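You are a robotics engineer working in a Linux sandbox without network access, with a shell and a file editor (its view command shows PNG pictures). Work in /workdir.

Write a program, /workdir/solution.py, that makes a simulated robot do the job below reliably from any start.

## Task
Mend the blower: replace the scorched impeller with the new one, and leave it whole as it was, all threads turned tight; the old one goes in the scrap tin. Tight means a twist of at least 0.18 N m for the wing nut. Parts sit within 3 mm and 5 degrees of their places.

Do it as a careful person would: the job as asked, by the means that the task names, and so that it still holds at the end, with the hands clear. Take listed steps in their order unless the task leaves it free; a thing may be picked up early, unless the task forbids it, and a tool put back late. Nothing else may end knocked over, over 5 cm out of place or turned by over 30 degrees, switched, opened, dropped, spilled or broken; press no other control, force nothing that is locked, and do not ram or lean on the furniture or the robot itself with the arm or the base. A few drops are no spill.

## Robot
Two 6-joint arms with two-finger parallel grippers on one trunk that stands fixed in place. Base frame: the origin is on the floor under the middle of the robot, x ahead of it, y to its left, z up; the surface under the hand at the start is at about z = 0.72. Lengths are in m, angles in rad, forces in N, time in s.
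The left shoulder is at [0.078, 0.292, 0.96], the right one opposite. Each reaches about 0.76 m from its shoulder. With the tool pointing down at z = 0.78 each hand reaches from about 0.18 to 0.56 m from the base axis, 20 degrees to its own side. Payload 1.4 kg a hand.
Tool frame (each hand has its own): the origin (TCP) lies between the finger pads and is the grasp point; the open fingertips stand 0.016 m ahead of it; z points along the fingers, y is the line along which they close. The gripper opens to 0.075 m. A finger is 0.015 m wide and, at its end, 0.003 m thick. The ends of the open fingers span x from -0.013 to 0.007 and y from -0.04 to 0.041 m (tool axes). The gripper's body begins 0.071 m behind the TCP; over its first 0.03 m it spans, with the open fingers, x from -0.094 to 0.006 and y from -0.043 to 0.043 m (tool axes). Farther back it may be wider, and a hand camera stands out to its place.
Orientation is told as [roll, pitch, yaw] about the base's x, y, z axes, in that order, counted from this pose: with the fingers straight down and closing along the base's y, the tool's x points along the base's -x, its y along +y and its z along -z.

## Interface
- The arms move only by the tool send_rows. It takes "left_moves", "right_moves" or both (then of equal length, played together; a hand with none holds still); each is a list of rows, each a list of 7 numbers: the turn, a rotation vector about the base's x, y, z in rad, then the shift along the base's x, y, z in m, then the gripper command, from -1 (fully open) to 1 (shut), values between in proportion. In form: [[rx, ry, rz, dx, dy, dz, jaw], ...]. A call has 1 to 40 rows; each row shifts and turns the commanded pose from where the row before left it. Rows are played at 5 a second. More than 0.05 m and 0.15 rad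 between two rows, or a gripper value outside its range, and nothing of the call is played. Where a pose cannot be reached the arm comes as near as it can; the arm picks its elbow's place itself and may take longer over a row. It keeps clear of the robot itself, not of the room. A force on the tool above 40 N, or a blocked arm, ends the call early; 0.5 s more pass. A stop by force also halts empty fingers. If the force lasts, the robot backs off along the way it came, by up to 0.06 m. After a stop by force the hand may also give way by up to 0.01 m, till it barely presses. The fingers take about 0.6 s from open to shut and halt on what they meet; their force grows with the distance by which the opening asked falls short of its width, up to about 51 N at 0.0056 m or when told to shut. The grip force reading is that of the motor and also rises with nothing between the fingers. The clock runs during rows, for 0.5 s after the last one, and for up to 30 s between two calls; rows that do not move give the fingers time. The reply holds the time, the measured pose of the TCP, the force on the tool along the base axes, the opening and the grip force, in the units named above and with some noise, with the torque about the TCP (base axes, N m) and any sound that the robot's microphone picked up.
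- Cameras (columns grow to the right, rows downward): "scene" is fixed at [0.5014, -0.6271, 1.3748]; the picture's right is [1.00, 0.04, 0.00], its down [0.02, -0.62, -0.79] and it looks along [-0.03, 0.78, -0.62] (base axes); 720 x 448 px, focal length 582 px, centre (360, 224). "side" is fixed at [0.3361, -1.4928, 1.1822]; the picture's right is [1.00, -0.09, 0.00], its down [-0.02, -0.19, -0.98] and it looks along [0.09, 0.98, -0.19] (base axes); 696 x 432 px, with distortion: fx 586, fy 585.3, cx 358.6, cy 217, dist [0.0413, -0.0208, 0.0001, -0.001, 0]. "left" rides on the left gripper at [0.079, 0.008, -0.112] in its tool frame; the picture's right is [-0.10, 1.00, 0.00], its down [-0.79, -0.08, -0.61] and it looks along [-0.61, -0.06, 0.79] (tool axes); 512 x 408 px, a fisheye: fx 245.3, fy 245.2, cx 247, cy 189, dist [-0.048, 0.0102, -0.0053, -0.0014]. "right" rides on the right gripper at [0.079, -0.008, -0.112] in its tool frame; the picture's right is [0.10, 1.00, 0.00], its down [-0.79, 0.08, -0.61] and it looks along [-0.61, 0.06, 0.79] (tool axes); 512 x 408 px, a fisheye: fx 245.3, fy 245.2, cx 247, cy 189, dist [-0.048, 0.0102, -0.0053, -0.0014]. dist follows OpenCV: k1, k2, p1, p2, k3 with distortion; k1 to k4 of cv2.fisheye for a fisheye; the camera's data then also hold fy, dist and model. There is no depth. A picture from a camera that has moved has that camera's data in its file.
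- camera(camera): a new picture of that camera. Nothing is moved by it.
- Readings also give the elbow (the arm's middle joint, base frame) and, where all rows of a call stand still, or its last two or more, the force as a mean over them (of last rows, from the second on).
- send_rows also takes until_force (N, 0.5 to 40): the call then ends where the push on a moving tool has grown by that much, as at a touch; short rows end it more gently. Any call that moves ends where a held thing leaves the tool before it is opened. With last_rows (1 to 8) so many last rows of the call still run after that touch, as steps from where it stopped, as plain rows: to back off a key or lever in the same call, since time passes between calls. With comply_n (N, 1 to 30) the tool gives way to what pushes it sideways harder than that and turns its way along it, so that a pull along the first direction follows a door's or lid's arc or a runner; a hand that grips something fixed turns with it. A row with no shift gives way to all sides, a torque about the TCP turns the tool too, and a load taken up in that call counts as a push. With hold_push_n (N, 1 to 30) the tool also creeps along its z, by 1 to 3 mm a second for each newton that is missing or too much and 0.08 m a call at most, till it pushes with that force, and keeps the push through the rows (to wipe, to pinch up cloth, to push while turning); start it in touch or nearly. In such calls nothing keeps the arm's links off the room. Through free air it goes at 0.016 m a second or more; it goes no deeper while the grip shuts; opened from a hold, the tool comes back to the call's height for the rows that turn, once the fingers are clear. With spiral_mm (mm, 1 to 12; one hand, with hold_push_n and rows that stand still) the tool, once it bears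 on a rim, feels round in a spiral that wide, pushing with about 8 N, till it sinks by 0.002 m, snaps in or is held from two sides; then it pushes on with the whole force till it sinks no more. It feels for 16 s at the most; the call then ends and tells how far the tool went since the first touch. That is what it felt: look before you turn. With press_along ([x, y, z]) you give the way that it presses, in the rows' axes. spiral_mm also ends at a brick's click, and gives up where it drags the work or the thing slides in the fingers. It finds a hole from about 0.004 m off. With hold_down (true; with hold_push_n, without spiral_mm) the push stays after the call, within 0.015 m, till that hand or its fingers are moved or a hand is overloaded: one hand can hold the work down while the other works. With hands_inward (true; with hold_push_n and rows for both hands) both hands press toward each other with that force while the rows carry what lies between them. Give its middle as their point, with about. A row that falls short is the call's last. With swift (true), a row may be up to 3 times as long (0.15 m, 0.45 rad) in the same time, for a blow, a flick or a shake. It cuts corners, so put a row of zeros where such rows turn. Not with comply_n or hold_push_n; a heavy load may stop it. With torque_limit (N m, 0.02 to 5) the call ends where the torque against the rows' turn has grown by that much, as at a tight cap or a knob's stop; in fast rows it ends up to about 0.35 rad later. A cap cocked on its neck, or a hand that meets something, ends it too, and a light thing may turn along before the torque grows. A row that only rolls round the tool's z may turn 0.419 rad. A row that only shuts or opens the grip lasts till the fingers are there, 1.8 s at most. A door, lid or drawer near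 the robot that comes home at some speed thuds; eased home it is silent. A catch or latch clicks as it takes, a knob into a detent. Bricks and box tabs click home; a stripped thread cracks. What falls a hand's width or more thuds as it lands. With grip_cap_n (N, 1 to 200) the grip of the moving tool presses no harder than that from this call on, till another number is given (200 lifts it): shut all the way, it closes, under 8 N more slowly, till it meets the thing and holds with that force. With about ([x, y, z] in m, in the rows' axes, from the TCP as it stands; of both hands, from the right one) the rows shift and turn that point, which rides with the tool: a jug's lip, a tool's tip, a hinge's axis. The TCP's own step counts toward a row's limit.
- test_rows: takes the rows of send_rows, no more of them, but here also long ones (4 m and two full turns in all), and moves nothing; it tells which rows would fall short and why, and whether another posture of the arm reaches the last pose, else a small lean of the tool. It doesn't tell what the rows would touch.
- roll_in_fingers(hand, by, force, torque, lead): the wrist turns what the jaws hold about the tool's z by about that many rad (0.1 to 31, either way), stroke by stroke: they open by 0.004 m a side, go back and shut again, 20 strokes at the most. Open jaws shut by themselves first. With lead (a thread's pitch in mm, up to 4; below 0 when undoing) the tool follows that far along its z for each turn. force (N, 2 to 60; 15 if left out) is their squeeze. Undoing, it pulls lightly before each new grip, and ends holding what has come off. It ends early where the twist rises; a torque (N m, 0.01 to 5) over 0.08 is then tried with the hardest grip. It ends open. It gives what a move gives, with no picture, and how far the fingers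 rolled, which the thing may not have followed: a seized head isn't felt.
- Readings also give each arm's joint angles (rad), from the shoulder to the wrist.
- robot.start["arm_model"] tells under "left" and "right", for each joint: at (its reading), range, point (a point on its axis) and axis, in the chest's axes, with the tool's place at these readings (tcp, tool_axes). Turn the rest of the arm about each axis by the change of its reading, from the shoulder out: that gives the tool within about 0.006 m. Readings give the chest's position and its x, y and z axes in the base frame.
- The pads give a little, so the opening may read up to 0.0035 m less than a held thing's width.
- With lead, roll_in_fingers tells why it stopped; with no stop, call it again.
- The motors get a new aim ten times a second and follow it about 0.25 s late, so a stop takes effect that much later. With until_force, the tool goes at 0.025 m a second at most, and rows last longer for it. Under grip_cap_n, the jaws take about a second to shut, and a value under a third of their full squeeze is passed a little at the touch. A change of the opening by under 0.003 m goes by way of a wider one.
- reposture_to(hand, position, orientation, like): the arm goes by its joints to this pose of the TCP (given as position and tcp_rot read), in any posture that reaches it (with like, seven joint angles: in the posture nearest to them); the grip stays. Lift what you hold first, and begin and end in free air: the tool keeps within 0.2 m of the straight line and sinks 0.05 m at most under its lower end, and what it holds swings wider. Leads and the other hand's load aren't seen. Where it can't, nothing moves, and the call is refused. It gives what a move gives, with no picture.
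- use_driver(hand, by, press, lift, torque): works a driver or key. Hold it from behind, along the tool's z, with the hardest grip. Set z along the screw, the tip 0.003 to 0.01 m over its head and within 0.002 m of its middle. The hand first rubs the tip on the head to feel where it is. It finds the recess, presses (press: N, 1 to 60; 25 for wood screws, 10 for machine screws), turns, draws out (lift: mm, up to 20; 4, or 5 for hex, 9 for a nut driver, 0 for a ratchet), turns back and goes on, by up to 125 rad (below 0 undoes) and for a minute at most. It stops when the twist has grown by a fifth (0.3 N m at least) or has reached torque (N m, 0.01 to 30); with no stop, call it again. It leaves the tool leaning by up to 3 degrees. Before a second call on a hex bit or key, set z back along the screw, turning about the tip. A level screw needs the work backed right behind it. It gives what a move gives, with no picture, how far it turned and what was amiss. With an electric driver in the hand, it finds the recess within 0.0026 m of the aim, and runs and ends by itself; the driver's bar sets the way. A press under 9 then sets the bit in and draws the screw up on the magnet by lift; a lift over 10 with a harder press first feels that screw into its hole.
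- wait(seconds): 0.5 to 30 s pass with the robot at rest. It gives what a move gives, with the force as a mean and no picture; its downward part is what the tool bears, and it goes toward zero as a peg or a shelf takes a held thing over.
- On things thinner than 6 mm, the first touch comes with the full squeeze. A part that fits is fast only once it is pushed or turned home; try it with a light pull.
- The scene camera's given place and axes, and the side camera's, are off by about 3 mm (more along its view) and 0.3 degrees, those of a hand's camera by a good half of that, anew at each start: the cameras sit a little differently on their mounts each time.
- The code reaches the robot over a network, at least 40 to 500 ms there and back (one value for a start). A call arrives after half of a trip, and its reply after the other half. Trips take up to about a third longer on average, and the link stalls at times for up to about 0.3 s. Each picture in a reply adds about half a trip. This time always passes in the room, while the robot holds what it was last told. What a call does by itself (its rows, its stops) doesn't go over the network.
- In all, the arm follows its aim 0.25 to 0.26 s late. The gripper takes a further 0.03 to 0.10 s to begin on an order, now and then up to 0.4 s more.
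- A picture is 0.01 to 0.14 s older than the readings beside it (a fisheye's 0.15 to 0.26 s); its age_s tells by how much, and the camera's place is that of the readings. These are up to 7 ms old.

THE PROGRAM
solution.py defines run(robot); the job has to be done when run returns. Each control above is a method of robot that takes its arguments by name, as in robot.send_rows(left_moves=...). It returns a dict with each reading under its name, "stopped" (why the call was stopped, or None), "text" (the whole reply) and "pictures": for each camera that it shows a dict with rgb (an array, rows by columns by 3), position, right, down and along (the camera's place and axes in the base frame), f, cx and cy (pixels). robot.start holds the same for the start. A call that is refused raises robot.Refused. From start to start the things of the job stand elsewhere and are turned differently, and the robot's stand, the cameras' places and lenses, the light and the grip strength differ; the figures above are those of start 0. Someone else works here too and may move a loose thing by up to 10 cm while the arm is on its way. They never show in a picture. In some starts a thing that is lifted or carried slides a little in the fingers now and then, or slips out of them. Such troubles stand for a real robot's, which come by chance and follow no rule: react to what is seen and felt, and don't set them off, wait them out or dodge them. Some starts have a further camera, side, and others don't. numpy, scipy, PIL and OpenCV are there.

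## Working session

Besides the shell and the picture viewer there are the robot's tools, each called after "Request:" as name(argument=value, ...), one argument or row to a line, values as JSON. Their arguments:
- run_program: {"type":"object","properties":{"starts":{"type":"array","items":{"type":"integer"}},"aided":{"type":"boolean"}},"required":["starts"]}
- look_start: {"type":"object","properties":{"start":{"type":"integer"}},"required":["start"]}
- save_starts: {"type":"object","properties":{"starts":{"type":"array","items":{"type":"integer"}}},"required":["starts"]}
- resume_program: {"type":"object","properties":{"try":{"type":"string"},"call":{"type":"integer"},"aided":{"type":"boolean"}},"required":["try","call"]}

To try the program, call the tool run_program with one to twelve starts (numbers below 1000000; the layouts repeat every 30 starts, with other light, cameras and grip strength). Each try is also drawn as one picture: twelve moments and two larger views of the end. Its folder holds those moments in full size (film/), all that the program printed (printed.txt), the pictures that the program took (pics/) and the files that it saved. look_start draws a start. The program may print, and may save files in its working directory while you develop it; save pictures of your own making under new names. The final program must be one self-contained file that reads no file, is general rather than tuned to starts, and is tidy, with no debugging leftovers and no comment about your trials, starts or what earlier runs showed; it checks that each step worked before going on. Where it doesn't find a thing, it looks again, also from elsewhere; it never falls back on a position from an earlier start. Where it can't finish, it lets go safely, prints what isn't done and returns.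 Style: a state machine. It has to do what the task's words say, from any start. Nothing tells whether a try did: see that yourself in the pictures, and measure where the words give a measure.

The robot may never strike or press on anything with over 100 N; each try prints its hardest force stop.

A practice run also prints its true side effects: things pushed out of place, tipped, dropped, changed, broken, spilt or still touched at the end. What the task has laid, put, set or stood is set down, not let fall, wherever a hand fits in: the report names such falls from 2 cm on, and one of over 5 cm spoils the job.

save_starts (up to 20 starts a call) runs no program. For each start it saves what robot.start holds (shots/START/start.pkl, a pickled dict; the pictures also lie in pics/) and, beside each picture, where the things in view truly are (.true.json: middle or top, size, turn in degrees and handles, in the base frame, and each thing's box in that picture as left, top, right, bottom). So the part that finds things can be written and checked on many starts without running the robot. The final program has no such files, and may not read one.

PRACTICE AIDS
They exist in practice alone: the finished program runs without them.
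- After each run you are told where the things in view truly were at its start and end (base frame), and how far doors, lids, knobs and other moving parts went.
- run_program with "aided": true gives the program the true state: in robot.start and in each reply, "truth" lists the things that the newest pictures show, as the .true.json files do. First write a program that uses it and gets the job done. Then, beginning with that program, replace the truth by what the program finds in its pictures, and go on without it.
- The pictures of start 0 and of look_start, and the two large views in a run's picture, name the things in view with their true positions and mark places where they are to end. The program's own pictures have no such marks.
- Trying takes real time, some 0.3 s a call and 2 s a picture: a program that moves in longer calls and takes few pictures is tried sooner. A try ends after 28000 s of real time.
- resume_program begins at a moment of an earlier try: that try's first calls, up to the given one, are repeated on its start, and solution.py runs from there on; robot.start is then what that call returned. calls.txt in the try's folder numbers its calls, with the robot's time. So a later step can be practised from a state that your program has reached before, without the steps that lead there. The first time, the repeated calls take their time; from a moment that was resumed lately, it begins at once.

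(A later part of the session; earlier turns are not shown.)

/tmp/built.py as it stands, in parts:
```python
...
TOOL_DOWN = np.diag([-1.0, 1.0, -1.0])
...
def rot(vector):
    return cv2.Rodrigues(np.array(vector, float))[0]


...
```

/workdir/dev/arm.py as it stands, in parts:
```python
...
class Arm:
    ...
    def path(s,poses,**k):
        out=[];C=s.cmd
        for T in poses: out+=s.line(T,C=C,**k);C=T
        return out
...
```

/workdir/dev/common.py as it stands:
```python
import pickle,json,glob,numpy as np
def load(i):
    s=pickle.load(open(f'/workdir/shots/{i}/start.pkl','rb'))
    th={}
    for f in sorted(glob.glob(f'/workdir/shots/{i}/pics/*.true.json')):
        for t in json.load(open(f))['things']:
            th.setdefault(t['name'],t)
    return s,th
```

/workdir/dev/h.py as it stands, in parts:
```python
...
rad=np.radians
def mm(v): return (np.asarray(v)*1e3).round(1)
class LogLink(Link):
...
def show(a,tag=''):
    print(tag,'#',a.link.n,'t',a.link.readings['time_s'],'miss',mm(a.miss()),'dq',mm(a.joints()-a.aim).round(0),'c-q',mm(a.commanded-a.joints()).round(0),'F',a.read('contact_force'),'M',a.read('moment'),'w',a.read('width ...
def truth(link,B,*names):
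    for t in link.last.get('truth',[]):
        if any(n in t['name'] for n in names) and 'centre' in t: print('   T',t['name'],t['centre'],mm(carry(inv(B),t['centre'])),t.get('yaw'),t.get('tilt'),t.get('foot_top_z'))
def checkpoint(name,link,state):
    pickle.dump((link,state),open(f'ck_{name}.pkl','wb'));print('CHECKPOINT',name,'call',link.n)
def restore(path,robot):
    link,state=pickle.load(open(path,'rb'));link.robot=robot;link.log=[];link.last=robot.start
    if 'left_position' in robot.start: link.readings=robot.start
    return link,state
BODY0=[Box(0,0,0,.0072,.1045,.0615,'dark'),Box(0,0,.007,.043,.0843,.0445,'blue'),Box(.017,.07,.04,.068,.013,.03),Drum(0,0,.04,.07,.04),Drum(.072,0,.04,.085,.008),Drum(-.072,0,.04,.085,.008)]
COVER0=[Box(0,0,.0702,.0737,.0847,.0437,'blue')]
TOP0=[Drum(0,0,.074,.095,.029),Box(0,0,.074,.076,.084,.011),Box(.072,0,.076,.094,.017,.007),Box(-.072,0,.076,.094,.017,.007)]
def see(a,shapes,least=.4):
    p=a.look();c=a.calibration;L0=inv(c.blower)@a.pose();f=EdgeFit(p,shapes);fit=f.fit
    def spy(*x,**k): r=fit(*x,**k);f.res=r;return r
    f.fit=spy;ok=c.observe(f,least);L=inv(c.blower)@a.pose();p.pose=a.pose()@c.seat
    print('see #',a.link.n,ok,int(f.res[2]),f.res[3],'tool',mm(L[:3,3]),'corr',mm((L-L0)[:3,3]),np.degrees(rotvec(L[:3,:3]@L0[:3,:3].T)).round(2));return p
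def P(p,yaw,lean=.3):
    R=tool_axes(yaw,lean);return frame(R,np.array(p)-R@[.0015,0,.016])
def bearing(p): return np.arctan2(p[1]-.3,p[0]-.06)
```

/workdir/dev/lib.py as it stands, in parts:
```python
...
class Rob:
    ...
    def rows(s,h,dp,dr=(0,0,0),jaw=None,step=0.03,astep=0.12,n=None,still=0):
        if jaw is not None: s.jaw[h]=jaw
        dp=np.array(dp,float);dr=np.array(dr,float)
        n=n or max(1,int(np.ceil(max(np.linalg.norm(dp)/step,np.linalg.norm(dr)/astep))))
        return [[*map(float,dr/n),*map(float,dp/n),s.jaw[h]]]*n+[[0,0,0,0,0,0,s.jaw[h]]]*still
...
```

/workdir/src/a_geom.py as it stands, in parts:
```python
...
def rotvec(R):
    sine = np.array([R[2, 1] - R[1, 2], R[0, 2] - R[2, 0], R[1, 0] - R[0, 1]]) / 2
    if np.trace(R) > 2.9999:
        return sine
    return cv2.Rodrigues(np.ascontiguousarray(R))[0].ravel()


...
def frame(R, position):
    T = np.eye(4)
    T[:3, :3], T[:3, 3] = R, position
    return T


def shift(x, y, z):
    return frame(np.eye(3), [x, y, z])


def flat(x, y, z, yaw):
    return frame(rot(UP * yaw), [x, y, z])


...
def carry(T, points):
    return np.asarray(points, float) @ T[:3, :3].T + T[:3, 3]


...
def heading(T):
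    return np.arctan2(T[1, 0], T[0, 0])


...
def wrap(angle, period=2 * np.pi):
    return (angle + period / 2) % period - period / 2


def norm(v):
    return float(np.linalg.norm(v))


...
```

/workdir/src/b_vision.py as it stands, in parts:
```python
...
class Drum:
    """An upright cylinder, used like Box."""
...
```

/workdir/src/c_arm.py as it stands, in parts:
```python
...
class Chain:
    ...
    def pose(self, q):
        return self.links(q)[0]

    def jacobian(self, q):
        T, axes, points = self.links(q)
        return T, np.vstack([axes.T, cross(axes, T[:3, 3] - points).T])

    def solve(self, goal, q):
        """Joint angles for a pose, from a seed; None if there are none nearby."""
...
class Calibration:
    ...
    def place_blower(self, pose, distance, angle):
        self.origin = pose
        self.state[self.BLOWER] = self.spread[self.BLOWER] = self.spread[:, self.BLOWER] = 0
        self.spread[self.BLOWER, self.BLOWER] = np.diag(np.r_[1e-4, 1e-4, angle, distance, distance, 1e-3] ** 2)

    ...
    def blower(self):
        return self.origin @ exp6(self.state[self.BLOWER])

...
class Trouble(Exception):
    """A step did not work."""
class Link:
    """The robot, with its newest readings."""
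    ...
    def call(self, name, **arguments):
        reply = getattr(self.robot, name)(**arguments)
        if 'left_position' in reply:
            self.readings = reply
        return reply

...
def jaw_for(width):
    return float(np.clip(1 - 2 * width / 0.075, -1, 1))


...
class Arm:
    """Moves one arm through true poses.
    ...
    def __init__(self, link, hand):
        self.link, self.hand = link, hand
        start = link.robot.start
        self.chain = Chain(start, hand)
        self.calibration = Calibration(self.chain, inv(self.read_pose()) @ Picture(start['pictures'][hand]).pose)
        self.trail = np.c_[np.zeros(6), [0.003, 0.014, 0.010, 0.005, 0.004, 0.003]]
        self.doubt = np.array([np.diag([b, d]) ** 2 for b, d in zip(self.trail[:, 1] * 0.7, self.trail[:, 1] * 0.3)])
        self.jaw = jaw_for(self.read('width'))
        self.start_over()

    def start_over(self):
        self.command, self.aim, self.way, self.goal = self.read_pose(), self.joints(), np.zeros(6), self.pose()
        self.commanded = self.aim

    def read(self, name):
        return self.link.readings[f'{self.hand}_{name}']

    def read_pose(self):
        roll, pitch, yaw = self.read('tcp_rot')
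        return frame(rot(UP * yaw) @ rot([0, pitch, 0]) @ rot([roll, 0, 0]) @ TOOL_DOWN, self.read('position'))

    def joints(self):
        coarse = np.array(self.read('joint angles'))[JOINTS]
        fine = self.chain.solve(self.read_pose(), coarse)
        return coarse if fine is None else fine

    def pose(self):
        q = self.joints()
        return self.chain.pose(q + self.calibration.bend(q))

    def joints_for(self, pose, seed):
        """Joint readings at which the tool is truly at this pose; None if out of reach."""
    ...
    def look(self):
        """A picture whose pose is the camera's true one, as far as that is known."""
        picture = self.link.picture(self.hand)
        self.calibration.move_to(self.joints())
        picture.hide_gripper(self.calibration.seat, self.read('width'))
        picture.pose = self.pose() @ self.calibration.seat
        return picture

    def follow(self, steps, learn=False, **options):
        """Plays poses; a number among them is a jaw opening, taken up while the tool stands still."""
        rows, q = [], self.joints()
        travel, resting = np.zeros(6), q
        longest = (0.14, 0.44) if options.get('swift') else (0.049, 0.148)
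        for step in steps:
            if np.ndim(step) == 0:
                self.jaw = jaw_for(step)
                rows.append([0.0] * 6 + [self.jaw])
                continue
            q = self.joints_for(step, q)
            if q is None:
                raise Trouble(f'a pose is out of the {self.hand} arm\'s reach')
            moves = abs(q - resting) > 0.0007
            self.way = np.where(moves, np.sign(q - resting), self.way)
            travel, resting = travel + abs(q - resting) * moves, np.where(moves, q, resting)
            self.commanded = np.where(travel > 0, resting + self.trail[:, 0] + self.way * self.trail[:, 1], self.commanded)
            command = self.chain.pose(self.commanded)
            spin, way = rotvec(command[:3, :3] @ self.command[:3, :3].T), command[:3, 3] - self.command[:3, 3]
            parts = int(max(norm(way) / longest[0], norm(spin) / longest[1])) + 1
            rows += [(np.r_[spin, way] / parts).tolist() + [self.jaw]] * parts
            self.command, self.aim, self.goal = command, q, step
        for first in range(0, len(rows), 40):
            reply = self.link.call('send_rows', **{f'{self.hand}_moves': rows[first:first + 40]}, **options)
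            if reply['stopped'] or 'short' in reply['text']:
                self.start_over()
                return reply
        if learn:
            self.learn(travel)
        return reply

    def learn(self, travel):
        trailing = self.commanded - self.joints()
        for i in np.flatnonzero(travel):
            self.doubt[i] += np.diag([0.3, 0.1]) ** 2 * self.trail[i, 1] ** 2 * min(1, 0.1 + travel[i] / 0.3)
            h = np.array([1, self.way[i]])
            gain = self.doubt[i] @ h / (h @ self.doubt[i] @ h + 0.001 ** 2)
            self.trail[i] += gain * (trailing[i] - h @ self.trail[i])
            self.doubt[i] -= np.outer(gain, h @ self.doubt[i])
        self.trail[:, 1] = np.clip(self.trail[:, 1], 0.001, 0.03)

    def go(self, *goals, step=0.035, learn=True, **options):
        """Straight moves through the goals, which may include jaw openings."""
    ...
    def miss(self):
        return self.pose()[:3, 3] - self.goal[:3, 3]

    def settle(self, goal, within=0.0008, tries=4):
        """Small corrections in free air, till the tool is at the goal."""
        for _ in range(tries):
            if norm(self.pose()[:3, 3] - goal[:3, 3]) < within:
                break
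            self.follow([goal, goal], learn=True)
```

```bash
cd /workdir
cat > dev/drift2.py <<'E'
from h import *
from common import load
log=pickle.load(open('../runs/009_start8/log.pkl','rb'))+pickle.load(open('../runs/010_start8/log.pkl','rb'));s,_=load(8)
p=np.array(s['left_position']);P={d:p.copy() for d in(3,4,9)}
for i,(n,k,r) in enumerate(log):
    if 'left_moves' in k:
        for d in P: P[d]=P[d]+np.round(np.array(k['left_moves'])[:,3:6],d).sum(0)
        if i+1 in(2,4,6,8,10,12,13,14,41,43,45,52,54,55,57,59,60,61,88,90,92,99,101,102,103,104,105,106,107,108,109,110,112,114,119,133,134,136,144,146,148,150,154,168,169,171,179,181,183,185): print(i+1,*[mm(P[d]-r['left_position']) for d in P],r['left_contact_force'])
E
cd dev; python3 drift2.py
```

```text
2 [-0.6  1.1 -6.6] [-1.6 -1.2 -4.6] [-1.6 -1.1 -4.8] [0.1, 0.3, 1.6]
4 [ 0.9  4.  -3.8] [ 0.4 -1.  -2.1] [ 0.5 -0.8 -2.3] [-1.6, 2.1, 0.0]
6 [-1.6 -0.7 -1.1] [ 1.5 -0.2 -1.2] [ 1.5 -0.4 -1.2] [-2.4, 1.8, -1.8]
8 [ 1.4  5.3 -2.1] [1.4 1.6 0.6] [1.3 1.4 0.5] [1.6, -1.9, -0.9]
10 [-1.3  5.2 -7.1] [-1.5  1.1 -4.8] [-1.6  1.  -4.9] [0.3, -1.2, 1.3]
12 [-0.5  3.2 -4.4] [-0.6 -0.8 -2.2] [-0.7 -0.9 -2.3] [1.9, -0.7, -0.1]
13 [3.4 1.2 1.1] [ 3.  -2.6  3.7] [ 2.9 -2.6  3.6] [2.6, -1.9, -0.6]
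14 [-2.1  4.3 -5.1] [-2.1  0.4 -2.7] [-2.2  0.4 -2.8] [-0.1, 1.0, 1.5]
41 [-0.4 10.3  4.9] [ 0.6 -0.1  2.2] [3.8 0.  0.8] [1.4, -1.4, -0.3]
43 [-1.6 12.5 -2.9] [-1.   2.6 -4.4] [ 2.1  2.7 -5.9] [1.3, -0.5, 0.3]
45 [ 2.9 11.1 -1. ] [ 3.5  0.9 -2.7] [ 6.6  0.9 -4.2] [-2.5, 0.4, 0.4]
52 [ 6.   8.6 10.1] [ 5.4 -0.   8. ] [ 8.6 -0.   6.4] [-0.8, 0.6, -1.6]
54 [5.7 8.  9.7] [ 4.4 -1.6  8. ] [ 7.6 -1.6  6.5] [0.0, 1.1, -2.2]
55 [0.7 7.7 0.4] [ 0.7 -1.6 -1.4] [ 3.8 -1.6 -2.8] [-2.7, 2.9, 0.6]
57 [-1.8 10.1 -5.4] [-1.3  1.3 -6.3] [ 1.7  1.3 -7.7] [0.0, -1.1, 1.5]
59 [-1.2 10.5 -4. ] [-0.8  1.7 -5.1] [ 2.2  1.7 -6.5] [0.4, -0.5, 0.3]
60 [ 1.3  8.7 -1. ] [ 1.3 -0.4 -1.9] [ 4.3 -0.4 -3.3] [-1.9, 1.2, 0.3]
61 [3.7 6.5 5.2] [ 3.6 -2.6  4.6] [ 6.6 -2.6  3.2] [-1.1, 1.2, -1.2]
88 [-7.1 -7.2 12.5] [ 1.5 -0.   4.7] [ 5.2 -3.3  4.1] [3.2, -2.9, 0.5]
90 [-10.2  -7.9   2.3] [-2.8 -0.  -5.3] [ 1.  -3.5 -6. ] [0.3, -0.2, 1.7]
92 [-10.6  -8.2   3.2] [-3.6 -1.3 -4.7] [ 0.3 -4.7 -5.3] [-0.1, 0.1, 1.4]
99 [-1.7 -8.2 15.8] [ 4.8 -1.8  6.4] [ 8.7 -5.3  5.9] [0.4, 0.0, -1.9]
101 [-3.3 -8.3 16.9] [ 3.  -2.1  6.8] [ 7.  -5.6  6.2] [0.0, -0.7, -1.1]
102 [-8.2 -6.8 10.3] [-2.1 -0.   1.1] [ 1.9 -3.6  0.5] [2.5, -1.8, -0.3]
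103 [-7.7 -6.5  6.9] [-1.4  0.5 -2.7] [ 2.6 -3.1 -3.3] [0.7, -0.3, 0.8]
104 [-5.6 -3.4  6.9] [ 1.9  2.3 -2.1] [ 6.1 -1.4 -2.7] [-2.3, -0.1, 0.3]
105 [-9.6 -4.3  4.5] [-1.6  1.2 -5.1] [ 2.6 -2.5 -5.6] [-0.4, -0.3, 1.1]
106 [-10.9  -7.1  11.1] [-1.5 -0.2  1.1] [ 2.6 -4.   0.6] [2.1, -2.0, -0.3]
107 [-10.8  -5.2   6.4] [-0.8  1.4 -3.9] [ 3.2 -2.4 -4.4] [0.3, -0.5, 1.3]
108 [-10.2  -5.3  10.3] [1.4 0.5 0.3] [ 5.5 -3.3 -0.3] [-3.3, 0.1, -0.7]
109 [-13.9  -6.1   4.3] [-2.9 -0.8 -5.1] [ 1.2 -4.6 -5.7] [0.0, -1.2, 2.1]
110 [-12.6  -8.5  10.4] [-0.3 -2.7 -1. ] [ 3.9 -6.5 -1.7] [-2.2, 2.4, -0.6]
112 [-13.7  -2.2  11.6] [-0.5  2.5 -2.8] [ 3.9 -1.4 -3.4] [-1.5, 0.3, 0.5]
114 [-14.8  -3.2  10.5] [-1.   2.1 -4.1] [ 3.4 -1.8 -4.6] [-0.6, -1.2, 1.4]
119 [-13.   -4.2  15.8] [0.8 1.4 0.8] [ 5.2 -2.5  0.3] [1.7, -1.2, -0.2]
133 [-10.4  -4.4  14.4] [2.8 2.8 0.9] [ 7.3 -1.3  0.5] [-1.1, -2.3, -1.6]
134 [-12.4  -9.9  12.9] [ 0.2 -2.2 -2.2] [ 4.8 -6.2 -2.6] [-0.1, 1.3, 0.9]
136 [-12.7  -9.1  12.2] [-0.4 -1.5 -1.9] [ 4.3 -5.4 -2.3] [-0.2, 0.7, 1.2]
144 [-10.1  -5.6  17.8] [2.  1.8 3.9] [ 6.7 -2.1  3.5] [-0.6, -0.3, -2.3]
146 [-9.5 -9.2 15.1] [ 0.5 -1.3 -1.4] [ 5.3 -4.9 -1.8] [-2.6, 1.8, -0.4]
148 [-5.7 -8.9 19.3] [ 2.6 -0.6 -1.3] [ 7.4 -4.1 -1.5] [-2.0, 1.5, 0.2]
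150 [-10.1  -7.2  15.8] [-0.9  1.9 -4.6] [ 4.  -1.6 -4.8] [-0.8, 0.0, 1.1]
154 [ -3.  -12.2  26.7] [ 5.8 -3.3  6.6] [10.6 -6.8  6.4] [-1.3, 0.7, -1.9]
168 [-6.2 -7.1 22. ] [2.4 3.3 1.7] [ 7.1 -0.3  1.4] [-0.1, -2.9, -1.7]
169 [ -7.1 -12.5  20.5] [ 1.9 -2.2 -1.2] [ 6.6 -5.6 -1.5] [-1.3, -0.5, -0.4]
171 [ -8.1 -12.7  21.1] [ 1.3 -2.2 -0.9] [ 6.  -5.6 -1.2] [-0.9, 0.6, 0.7]
179 [-9.9 -6.9 25.8] [-0.7  3.   4.2] [ 4.1 -0.3  4. ] [0.4, -1.1, -0.9]
181 [ -9.9 -13.9  24.1] [-0.6 -1.9 -0.4] [ 4.2 -5.1 -0.7] [-2.2, 2.6, -0.8]
183 [ -4.9 -12.   24.9] [ 1.3 -0.2 -0.9] [ 6.  -3.5 -1. ] [-2.3, 2.3, -1.1]
185 [-5.1 -8.7 20.7] [ 0.5  3.  -5.2] [ 5.3 -0.3 -5.4] [0.5, 0.3, 1.4]
```

```bash
cd /workdir
python3 - <<'E'
s=open('src/c_arm.py').read()
old=s[s.index("            command = self.chain.pose(self.commanded)\n"):s.index("        for first in range(0, len(rows), 40):")]
new='''            rows += self.rows_to(self.chain.pose(self.commanded), longest)
            self.aim, self.goal = q, step
'''
s=s.replace(old,new)
s=s.replace('''    def learn(self, travel):''','''    def rows_to(self, command, longest):
        """Rows from the last command to this one, rounded as the robot rounds them."""
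        spin, way = rotvec(command[:3, :3] @ self.command[:3, :3].T), command[:3, 3] - self.command[:3, 3]
        parts = int(max(norm(way) / longest[0], norm(spin) / longest[1])) + 1
        row = np.round(np.r_[spin, way] / parts, 4)
        self.command = frame(rot(row[:3] * parts) @ self.command[:3, :3], self.command[:3, 3] + row[3:] * parts)
        return [row.tolist() + [self.jaw]] * parts

    def learn(self, travel):''')
open('src/c_arm.py','w').write(s)
E
cat > dev/fr2.py <<'E'
from h import *
from common import load
def data(dirs,si):
    log=sum([pickle.load(open(f'../runs/{d}/log.pkl','rb')) for d in dirs],[]);s,_=load(si)
    class R: start=s
    l=Link(R);a=Arm(l,'left');C=a.read_pose();q0=a.joints();c=q0;out=[]
    for i,(n,k,r) in enumerate(log):
        if 'left_moves' in k:
            cs=[c]
            for row in np.round(k['left_moves'],4):
                C=frame(rot(row[:3])@C[:3,:3],C[:3,3]+row[3:6]);c=a.chain.solve(C,c);cs.append(c)
            l.readings=r;q=a.joints();out.append((i+1,np.array(cs),q0,q,r));q0=q
    return out
if __name__=='__main__':
  for dirs,si,calls in((['009_start8','010_start8'],8,[2,4,6,8,10,12,13,14,41,43,45,52,54,55,57,59,60,61,88,90,92,99,101]+list(range(102,120))+[131,133,134,136,142,144,146,148,150,152,153,154,166,168,169,171,177,179,181,183,185]),(['009_start0'],0,[2,4,6,8,10,12,13,40,42,44,51,53,54,56,58,59,60])):
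    D=[d for d in data(dirs,si) if d[0] in calls]
    for j in range(6):
        big=[[],[]];small=[[],[]]
        for n,cs,q0,q,r in D:
            if len(cs)<=3:
                if abs(q[j]-q0[j])>.001: small[int(q[j]>q0[j])].append(cs[-1,j]-q[j])
            else:
                k=max(0,len(cs)-6);d=cs[-1,j]-cs[k,j]
                if abs(d)>.03: big[int(d>0)].append(cs[-1,j]-q[j])
        print(si,j,*[f'{t} {np.sort(mm(x).round(0).astype(int))}' for t,x in(('big-',big[0]),('big+',big[1]),('sm-',small[0]),('sm+',small[1]))],sep='\n    ')
E
cd dev; python3 fr2.py
```

```text
8
    0
    big- [-7 -2  0  2]
    big+ [0 3 4 5 5 5 6]
    sm- [-3 -2 -2 -2 -1  1]
    sm+ [-2  0  1  1]
8
    1
    big- [-19 -18 -13 -12 -12 -11  -8  -6  -6  -5  -5  -4  -3]
    big+ [ 1  6  7  7  9  9  9  9 10 10 10 12 12 12 12 13 13 13 14 15 15 16 17 17]
    sm- [-10  -4  -4]
    sm+ [ 7  8 10 10 13 14 16]
8
    2
    big- [-22 -18 -17 -17 -16 -15 -14 -13 -12 -11 -11 -10 -10 -10  -9  -8  -8  -8  -8]
    big+ [-6 -3 -3 -2  0  1  1  2  2  4  5  6  6  6  9]
    sm- [-17 -14 -12 -12 -11  -7]
    sm+ [-6 -4 -3  0  5  6]
8
    3
    big- [-8 -8 -7 -7 -7 -7 -6 -5 -5 -3 -3 -2 -2 -1 -1  0  2  3  5]
    big+ [-1  2  2  3  4  4  4  5  5  6  6  6  7  7  7  8  9 10 11 12 13 14]
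    sm- [-4 -2 -2 -2  0  1  7]
    sm+ [ 1  2  6 11]
8
    4
    big- [-10  -8  -7  -3]
    big+ [0 5]
    sm- [-6 -4 -2  0  0]
    sm+ [-5 -3  1  2  2  3  5]
8
    5
    big- [-10 -10  -9  -8  -4  -4  -4  -3]
    big+ [ 0  5  5  5  6  6  8 12 12]
    sm- [-5 -4 -3 -3 -2  0]
    sm+ [-2 -1  2  2  4]
0
    0
    big- []
    big+ [5]
    sm- []
    sm+ [1 4 4]
0
    1
    big- [-13 -13 -10]
    big+ [ 8  9  9 10 11 12 16 16]
    sm- [-14 -12 -12]
    sm+ [10]
0
    2
    big- [-15 -15  -9  -5  -4   1]
    big+ [-1  0  3  8]
    sm- [-10  -7  -7]
    sm+ [-11   2]
0
    3
    big- [-6 -5 -4  0  3  3]
    big+ [ 1  5  8 10 11]
    sm- [-3  4]
    sm+ [1 5 5]
0
    4
    big- [-5  1]
    big+ [3 5]
    sm- [-2  4]
    sm+ [5 8 8]
0
    5
    big- [-6 -6 -5 -3 -2]
    big+ [4 9]
    sm- [-2  1]
    sm+ [3 6 6]
```

```bash
cd /workdir; python3 - <<'E'
s=open('src/c_arm.py').read()
old=s[s.index("        self.trail = np.c_["):s.index("        self.jaw = jaw_for(self.read('width'))")]
new='''        self.trail = np.c_[[0, 1, -3, 1, 0, 0], [4, 11, 7, 5, 4, 5]] / 1000
        self.doubt = np.tile(np.eye(2) * 0.002 ** 2, (6, 1, 1))
'''
s=s.replace(old,new)
old=s[s.index("            self.doubt[i] += np.diag("):s.index("            self.trail[i] += gain")]
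new='''            self.doubt[i] += np.diag([0.0007, 0.0003]) ** 2
            h = np.array([1, self.way[i]])
            gain = self.doubt[i] @ h / (h @ self.doubt[i] @ h + 0.003 ** 2)
'''
s=s.replace(old,new).replace("for i in np.flatnonzero(travel):","for i in np.flatnonzero(travel > 0.02):")
old=s[s.index("        for first in range(0, len(rows), 40):"):s.index("    def rows_to(")]
new='''        reply = self.send(rows, **options)
        if learn and not reply['stopped']:
            self.learn(travel)
        return reply

    def send(self, rows, **options):
        for first in range(0, len(rows), 40):
            reply = self.link.call('send_rows', **{f'{self.hand}_moves': rows[first:first + 40]}, **options)
            if reply['stopped'] or 'short' in reply['text']:
                self.start_over()
                break
        return reply

'''
s=s.replace(old,new)
old=s[s.index("    def settle("):]
new='''    def settle(self, goal, within=0.0007, tries=5):
        """Small corrections in free air, till the tool is at the goal."""
        q = self.joints_for(goal, self.aim)
        if q is None:
            raise Trouble(f'a pose is out of the {self.hand} arm\\'s reach')
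        self.aim, self.goal = q, goal
        levers = np.maximum(np.linalg.norm(self.chain.jacobian(q)[1][3:], axis=0), 0.1)
        for _ in range(tries):
            if norm(self.miss()) < within:
                break
            short = q - self.joints()
            moves, way = abs(short) * levers > 0.4 * within, np.sign(short)
            onward = self.commanded + short + way * 0.0005
            back = q + self.trail[:, 0] + way * self.trail[:, 1] * 0.7
            self.commanded = np.where(moves, np.where(way == self.way, onward, back), self.commanded)
            self.way = np.where(moves, way, self.way)
            self.send(self.rows_to(self.chain.pose(self.commanded)) + [[0.0] * 6 + [self.jaw]])
'''
s=s.replace(old,new).replace("def rows_to(self, command, longest):","def rows_to(self, command, swift=False):").replace("""        parts = int(max(norm(way) / longest[0], norm(spin) / longest[1])) + 1
        row =""","""        parts = int(max(norm(way) / 0.049, norm(spin) / 0.148) / (3 if swift else 1)) + 1
        row =""").replace("        longest = (0.14, 0.44) if options.get('swift') else (0.049, 0.148)\n","").replace("self.rows_to(self.chain.pose(self.commanded), longest)","self.rows_to(self.chain.pose(self.commanded), options.get('swift'))")
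open('src/c_arm.py','w').write(s)
E
cat > solution.py <<'E'
import sys; sys.path.insert(0,'/workdir/dev')
from h import *
from common import load
def run(robot):
    sys.stdout=open('out.txt','w',1)
    link,(a,r)=restore('/workdir/runs/010_start8/ck_open.pkl',robot);c=a.calibration
    class R: start=load(8)[0]
    f=Arm(Link(R),'left');C=f.command;a.trail,a.doubt=f.trail,f.doubt
    for d in('009_start8','010_start8'):
        for n,k,_ in pickle.load(open(f'/workdir/runs/{d}/log.pkl','rb')):
            for row in np.round(k.get('left_moves',[]),4): C=frame(rot(row[:3])@C[:3,:3],C[:3,3]+row[3:6])
    a.command=C;a.commanded=a.chain.solve(C,a.joints())
    def PB(p,yaw,lean=.2): return P(carry(c.blower,p),yaw,lean)
    by=heading(c.blower);f=bearing(c.blower[:3,3]);y=by+np.pi/2
    def pic(): a.look();print('pic',link.n)
    try:
        see(a,BODY0)
        a.go(PB([0,0,.11],f,0));show(a);see(a,BODY0)
        a.go(PB([0,.04,.11],f,-.2));show(a);see(a,BODY0)
        a.go(PB([0,0,.10],f),.04);show(a);see(a,BODY0)
        z=.076;a.go(PB([0,0,z],f),step=.012);show(a);see(a,BODY0)
        for k in range(4): a.settle(PB([0,0,z],f),tries=1,within=.0004);show(a,'settle')
        checkpoint('at_old',link,(a,r))
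        a.follow([0.],grip_cap_n=200);show(a,'grip');see(a,BODY0);z0=a.pose()[2,3]
        for h in(.005,.01,.015,.02,.025,.03,.035,.04,.05,.06):
            a.follow([PB([0,0,z+h],f)]*2);show(a,f'up {h}')
            if a.pose()[2,3]-z0>.012: break
            if h in(.02,.04): pic();truth(link,c.blower,'scorched','body')
        see(a,BODY0);truth(link,c.blower,'scorched','body')
        a.go(PB([0,0,.14],f),step=.015);show(a);see(a,BODY0);truth(link,c.blower,'scorched','body')
        a.go(PB([0,.06,.14],f));show(a);see(a,BODY0)
        checkpoint('old_up',link,(a,r))
    finally: pickle.dump(link.log,open('log.pkl','wb'))
E
```

```text
(no output)
```

Request:
resume_program(
  try="010_start8",
  call=186,
  aided=true,
)

```text
start 8: the simulator could not run this start; take another
```

```bash
ls /workdir/runs; ls /workdir/runs/011* 2>/dev/null; cat /workdir/runs/011*/printed.txt 2>/dev/null | tail; nproc; free -m
```

```text
003_start0
004_start0
005_start0
005_start6
006_start3
006_start6
007_start0
008_start0
009_start0
009_start8
010_start8
011_start8
printed.txt
solution.py
2
               total        used        free      shared  buff/cache   available
Mem:            3984         219        3855          13          66        3765
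Swap:              0           0           0
```

```bash
cd /workdir; cat > solution.py <<'E'
import sys; sys.path.insert(0,'/workdir/dev')
from h import *
def run(robot):
    sys.stdout=open('out.txt','w',1)
    link=LogLink(robot);a=Arm(link,'left');r=Arm(link,'right');c=a.calibration
    th={t['name']:t for t in robot.start['truth']};t=th['blue fan cover']
    c.place_blower(flat(*t['centre'][:2],.72,rad(t['yaw'])),.003,.02)
    ALL=BODY0+COVER0+TOP0
    def PB(p,yaw,lean=.3): return P(carry(c.blower,p),yaw,lean)
    def pic(): a.look();print('pic',link.n)
    try:
        r.go(frame(TOOL_DOWN,[.22,-.3,.98]))
        by=heading(c.blower);f=bearing(c.blower[:3,3])
        for y,h in((0,.17),(1.2,.14),(-1.2,.14)):
            a.go(PB([0,0,h],f+y));show(a);see(a,ALL)
        if t['centre'][0]>.4:
            a.go(PB([0,0,.13],f),PB([0,0,.08],f),.075);a.follow([0.],grip_cap_n=200);show(a,'grip');G=a.goal
            for d in(.005,.01,.015,.02,.03,.04):
                a.follow([shift(-d*np.cos(f),-d*np.sin(f),0)@G]*2);show(a,f'drag {d}');pic();truth(link,c.blower,'body')
            a.go(a.pose());a.follow([.075]);a.go(shift(0,0,.06)@a.pose());pic();truth(link,c.blower,'body');return
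        spots=[[.46,.22,.72],[.45,.27,.72]]
        for sx,spot in zip((-.072,.072),spots):
            f=bearing(carry(c.blower,[sx,0,0]));y0,y1=f-np.pi/2-.05,f+np.pi/2+.05;ys=f+wrap(by-f,np.pi)
            z=.0775;a.go(PB([sx,0,.125],ys),.046);see(a,ALL)
            a.go(PB([sx,0,z+.002],ys),step=.015);show(a,'down');see(a,ALL)
            a.settle(PB([sx,0,z],ys));show(a,'settle')
            a.follow([0.],grip_cap_n=45);show(a,'grip')
            def arc(u,v,z): 
                n=max(1,int(abs(v-u)/.33+.5));s=np.cumsum([.5]+[1]*(n-1)+[.5,.15]);return [PB([sx,0,z],u+(v-u)*x) for x in s/s[-1]]
            done=0
            while done<50:
                dz=(y1-ys)/2/np.pi*.0009;done+=y1-ys
                if done>37:
                    a.follow(arc(ys,y1,z+dz),swift=True);p0=a.pose()[2,3];show(a,'turn')
                    a.follow([PB([sx,0,z+.005],y1),PB([sx,0,z+.01],y1),PB([sx,0,z+.01],y1)]);rise=a.pose()[2,3]-p0;show(a,'pull');print('turns',done/2/np.pi,'rise',mm(rise))
                    if rise>.004: break
                    a.follow([PB([sx,0,z],y1)]*2+[.046]+arc(y1,y0,z+dz)+[0.],swift=True)
                else:
                    a.follow(arc(ys,y1,z+dz)+[.046]+arc(y1,y0,z+dz)+[0.],swift=True,grip_cap_n=45 if done<4 else 20)
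                z+=dz;ys=y0;show(a,'stroke')
                if int(done/np.pi)%4==0: see(a,ALL);truth(link,c.blower,'nut')
            a.go(PB([sx,0,.13],y1),step=.015);show(a,'lift');a.go(PB([sx,0,.13],f));see(a,ALL);truth(link,c.blower,'nut')
            f=bearing(spot);a.go(P(np.add(spot,[0,0,.13]),f),P(np.add(spot,[0,0,.015]),f));show(a,'over');see(a,ALL)
            for z in(.005,-.002): a.go(P(np.add(spot,[0,0,z]),f),learn=False);show(a,f'down {z}')
            a.follow([.046]);a.go(P(np.add(spot,[0,0,.03]),f));pic();truth(link,c.blower,'nut')
            a.go(P(np.add(spot,[0,0,.13]),f));show(a)
        checkpoint('nuts',link,(a,r))
        f=bearing(c.blower[:3,3]);y=by+np.pi/2
        for name,z,spot,S in(('guard',.079,[.27,.49,.72],BODY0+COVER0+TOP0[:2]),('cover',.0755,[.17,.58,.72],BODY0+COVER0+[Drum(0,0,.074,.088,.027)])):
            a.go(PB([0,0,.14],y-1.57,.2),.075);see(a,S)
            a.go(PB([0,0,.12],y,.2),.075);see(a,S);a.go(PB([0,0,z+.002],y,.2),step=.015);a.settle(PB([0,0,z],y,.2));show(a,'at');see(a,S)
            a.follow([0.],grip_cap_n=25);show(a,'grip');see(a,S)
            for h in(.02,.06): a.go(PB([0,0,z+h],y,.2),learn=h>.02,step=.012);show(a,f'up {h}');pic();truth(link,c.blower,name)
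            checkpoint(name+'_up',link,(a,r))
            g=bearing(spot)-np.pi/2;zz=z-(.074 if name=='guard' else .070)
            a.go(P(np.add(spot,[0,0,.15]),g,.2));show(a,'over');a.go(P(np.add(spot,[0,0,zz+.015]),g,.2));show(a,'over');pic()
            for h in(.004,-.002): a.go(P(np.add(spot,[0,0,zz+h]),g,.2),learn=False);show(a,f'down {h}')
            a.follow([.075]);pic();a.go(P(np.add(spot,[0,0,.06]),g,.2));pic();truth(link,c.blower,name);a.go(P(np.add(spot,[0,0,.15]),g,.2));pic()
        a.go(PB([0,0,.15],y,.2));see(a,BODY0)
        a.go(PB([0,0,.11],f,0));show(a);see(a,BODY0)
        a.go(PB([0,.04,.11],f,-.2));show(a);see(a,BODY0)
        a.go(PB([0,0,.10],f,.2),.04);show(a);see(a,BODY0)
        z=.076;a.go(PB([0,0,z],f,.2),step=.012);show(a);see(a,BODY0)
        for k in range(4): a.settle(PB([0,0,z],f,.2),tries=1,within=.0004);show(a,'settle')
        checkpoint('at_old',link,(a,r))
        a.follow([0.],grip_cap_n=200);show(a,'grip');see(a,BODY0);z0=a.pose()[2,3]
        for h in(.005,.01,.015,.02,.025,.03,.035,.04,.05,.06):
            a.follow([PB([0,0,z+h],f,.2)]*2);show(a,f'up {h}')
            if a.pose()[2,3]-z0>.012: break
            if h in(.02,.04): pic();truth(link,c.blower,'scorched','body')
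        see(a,BODY0);truth(link,c.blower,'scorched','body')
        a.go(PB([0,0,.14],f,.2),step=.015);show(a);see(a,BODY0);truth(link,c.blower,'scorched','body')
        a.go(PB([0,.06,.14],f,.2));show(a);see(a,BODY0)
        checkpoint('old_up',link,(a,r))
    finally: pickle.dump(link.log,open('log.pkl','wb'))
E
```

```text
(no output)
```

Request:
run_program(
  starts=[8,1],
  aided=true,
)

```text
start 8: the program ran to its end; ended at 396 s after 167 calls; force stops 0; side effects: blower worn is still touched; picture: runs/012_start8/film.png
truly, at the start (base frame, m): blower body middle [0.354, 0.069, 0.762], turned -52.0 degrees; blue fan cover middle [0.339, 0.057, 0.799], turned -52.0 degrees; finger guard middle [0.339, 0.057, 0.804], turned -52.0 degrees; impeller middle [0.27, 0.284, 0.747], turned 74.0 degrees; wing nut middle [0.294, 0.114, 0.805], turned -52.0 degrees; wing nut middle [0.383, 0.001, 0.805], turned -52.0 degrees; scorched impeller middle [0.339, 0.057, 0.787], turned -52.0 degrees; scrap tin top [0.657, -0.036, 0.724], turned -68.0 degrees; spares board middle [0.258, 0.308, 0.724], turned -62.0 degrees; leaflet middle [0.602, 0.366, 0.853], turned -37.0 degrees; scrap tin middle [0.657, -0.036, 0.737], turned -68.0 degrees
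truly, at the end (base frame, m): blower body middle [0.354, 0.069, 0.762], turned -52.0 degrees; blue fan cover middle [0.166, 0.583, 0.729], turned -111.0 degrees; finger guard middle [0.268, 0.494, 0.73], turned -144.0 degrees; impeller middle [0.27, 0.284, 0.747], turned 74.0 degrees; wing nut middle [0.462, 0.219, 0.729], turned 10.0 degrees; wing nut middle [0.45, 0.272, 0.729], turned -25.0 degrees; scorched impeller middle [0.385, 0.095, 0.851], turned -52.0 degrees; scrap tin top [0.657, -0.036, 0.724], turned -68.0 degrees; spares board middle [0.258, 0.308, 0.724], turned -62.0 degrees; scrap tin middle [0.657, -0.036, 0.737], turned -68.0 degrees; leaflet middle [0.602, 0.366, 0.853], turned -37.0 degrees; mustard cup middle [0.633, -0.131, 0.632], turned -45.0 degrees; sauce cup middle [0.573, -0.191, 0.632], turned -45.0 degrees; sauce board middle [0.633, -0.131, 0.614], turned -45.0 degrees; rub tin middle [0.693, -0.071, 0.629], turned -45.0 degrees

start 1: the program ran to its end; ended at 30 s after 25 calls; force stops 0; side effects: none; picture: runs/012_start1/film.png
truly, at the start (base frame, m): blower body middle [0.434, 0.047, 0.762], turned -58.0 degrees; blue fan cover middle [0.418, 0.037, 0.799], turned -58.0 degrees; finger guard middle [0.418, 0.037, 0.804], turned -58.0 degrees; impeller middle [0.325, 0.247, 0.747], turned -93.0 degrees; wing nut middle [0.379, 0.098, 0.805], turned -58.0 degrees; wing nut middle [0.456, -0.024, 0.805], turned -58.0 degrees; scorched impeller middle [0.418, 0.037, 0.787], turned -58.0 degrees; scrap tin top [0.696, -0.02, 0.724], turned -41.0 degrees; spares board middle [0.305, 0.285, 0.724], turned -31.0 degrees; take-away box right front ear middle [0.195, 0.148, 0.611], turned to -0.0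 degrees (shut 90.0, open 0.0); take-away box right side middle [0.276, 0.066, 0.611], turned to 0.0 degrees (shut 90.0, open 0.0); take-away box right back ear middle [0.357, -0.015, 0.611], turned to 0.0 degrees (shut 90.0, open 0.0); take-away box right lid wing middle [0.446, -0.089, 0.611], turned to 0.0 degrees (shut 90.0, open 0.0); leaflet middle [0.665, 0.299, 0.853], turned -43.0 degrees
truly, at the end (base frame, m): blower body middle [0.433, 0.048, 0.762], turned -58.0 degrees; blue fan cover middle [0.417, 0.038, 0.799], turned -58.0 degrees; finger guard middle [0.417, 0.038, 0.804], turned -58.0 degrees; impeller middle [0.325, 0.247, 0.747], turned -93.0 degrees; wing nut middle [0.378, 0.099, 0.805], turned -58.0 degrees; wing nut middle [0.455, -0.023, 0.805], turned -58.0 degrees; scorched impeller middle [0.417, 0.038, 0.787], turned -58.0 degrees; scrap tin top [0.696, -0.02, 0.724], turned -41.0 degrees; take-away box right back ear middle [0.357, -0.015, 0.611], turned to 0.0 degrees (shut 90.0, open 0.0); spares board middle [0.305, 0.285, 0.724], turned -31.0 degrees; take-away box right side middle [0.276, 0.066, 0.611], turned to 0.0 degrees (shut 90.0, open 0.0); take-away box right lid wing middle [0.446, -0.089, 0.611], turned to 0.0 degrees (shut 90.0, open 0.0); take-away box right front ear middle [0.195, 0.148, 0.611], turned to -0.0 degrees (shut 90.0, open 0.0); scrap tin middle [0.696, -0.02, 0.737], turned -41.0 degrees; leaflet middle [0.665, 0.299, 0.853], turned -43.0 degrees; sauce board middle [0.668, -0.166, 0.614], turned -45.0 degrees
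truly, parts that move: take-away box right front ear turns from 90 (shut) to 0 (open) degrees: -0 at the start, -0 to -0 on the way, -0 at the end; take-away box right side turns from 90 (shut) to 0 (open) degrees: 0 at the start, 0 to 0 on the way, 0 at the end; take-away box right back ear turns from 90 (shut) to 0 (open) degrees: 0 at the start, 0 to 0 on the way, 0 at the end; take-away box right lid wing turns from 90 (shut) to 0 (open) degrees: 0 at the start, 0 to 0 on the way, 0 at the end
```

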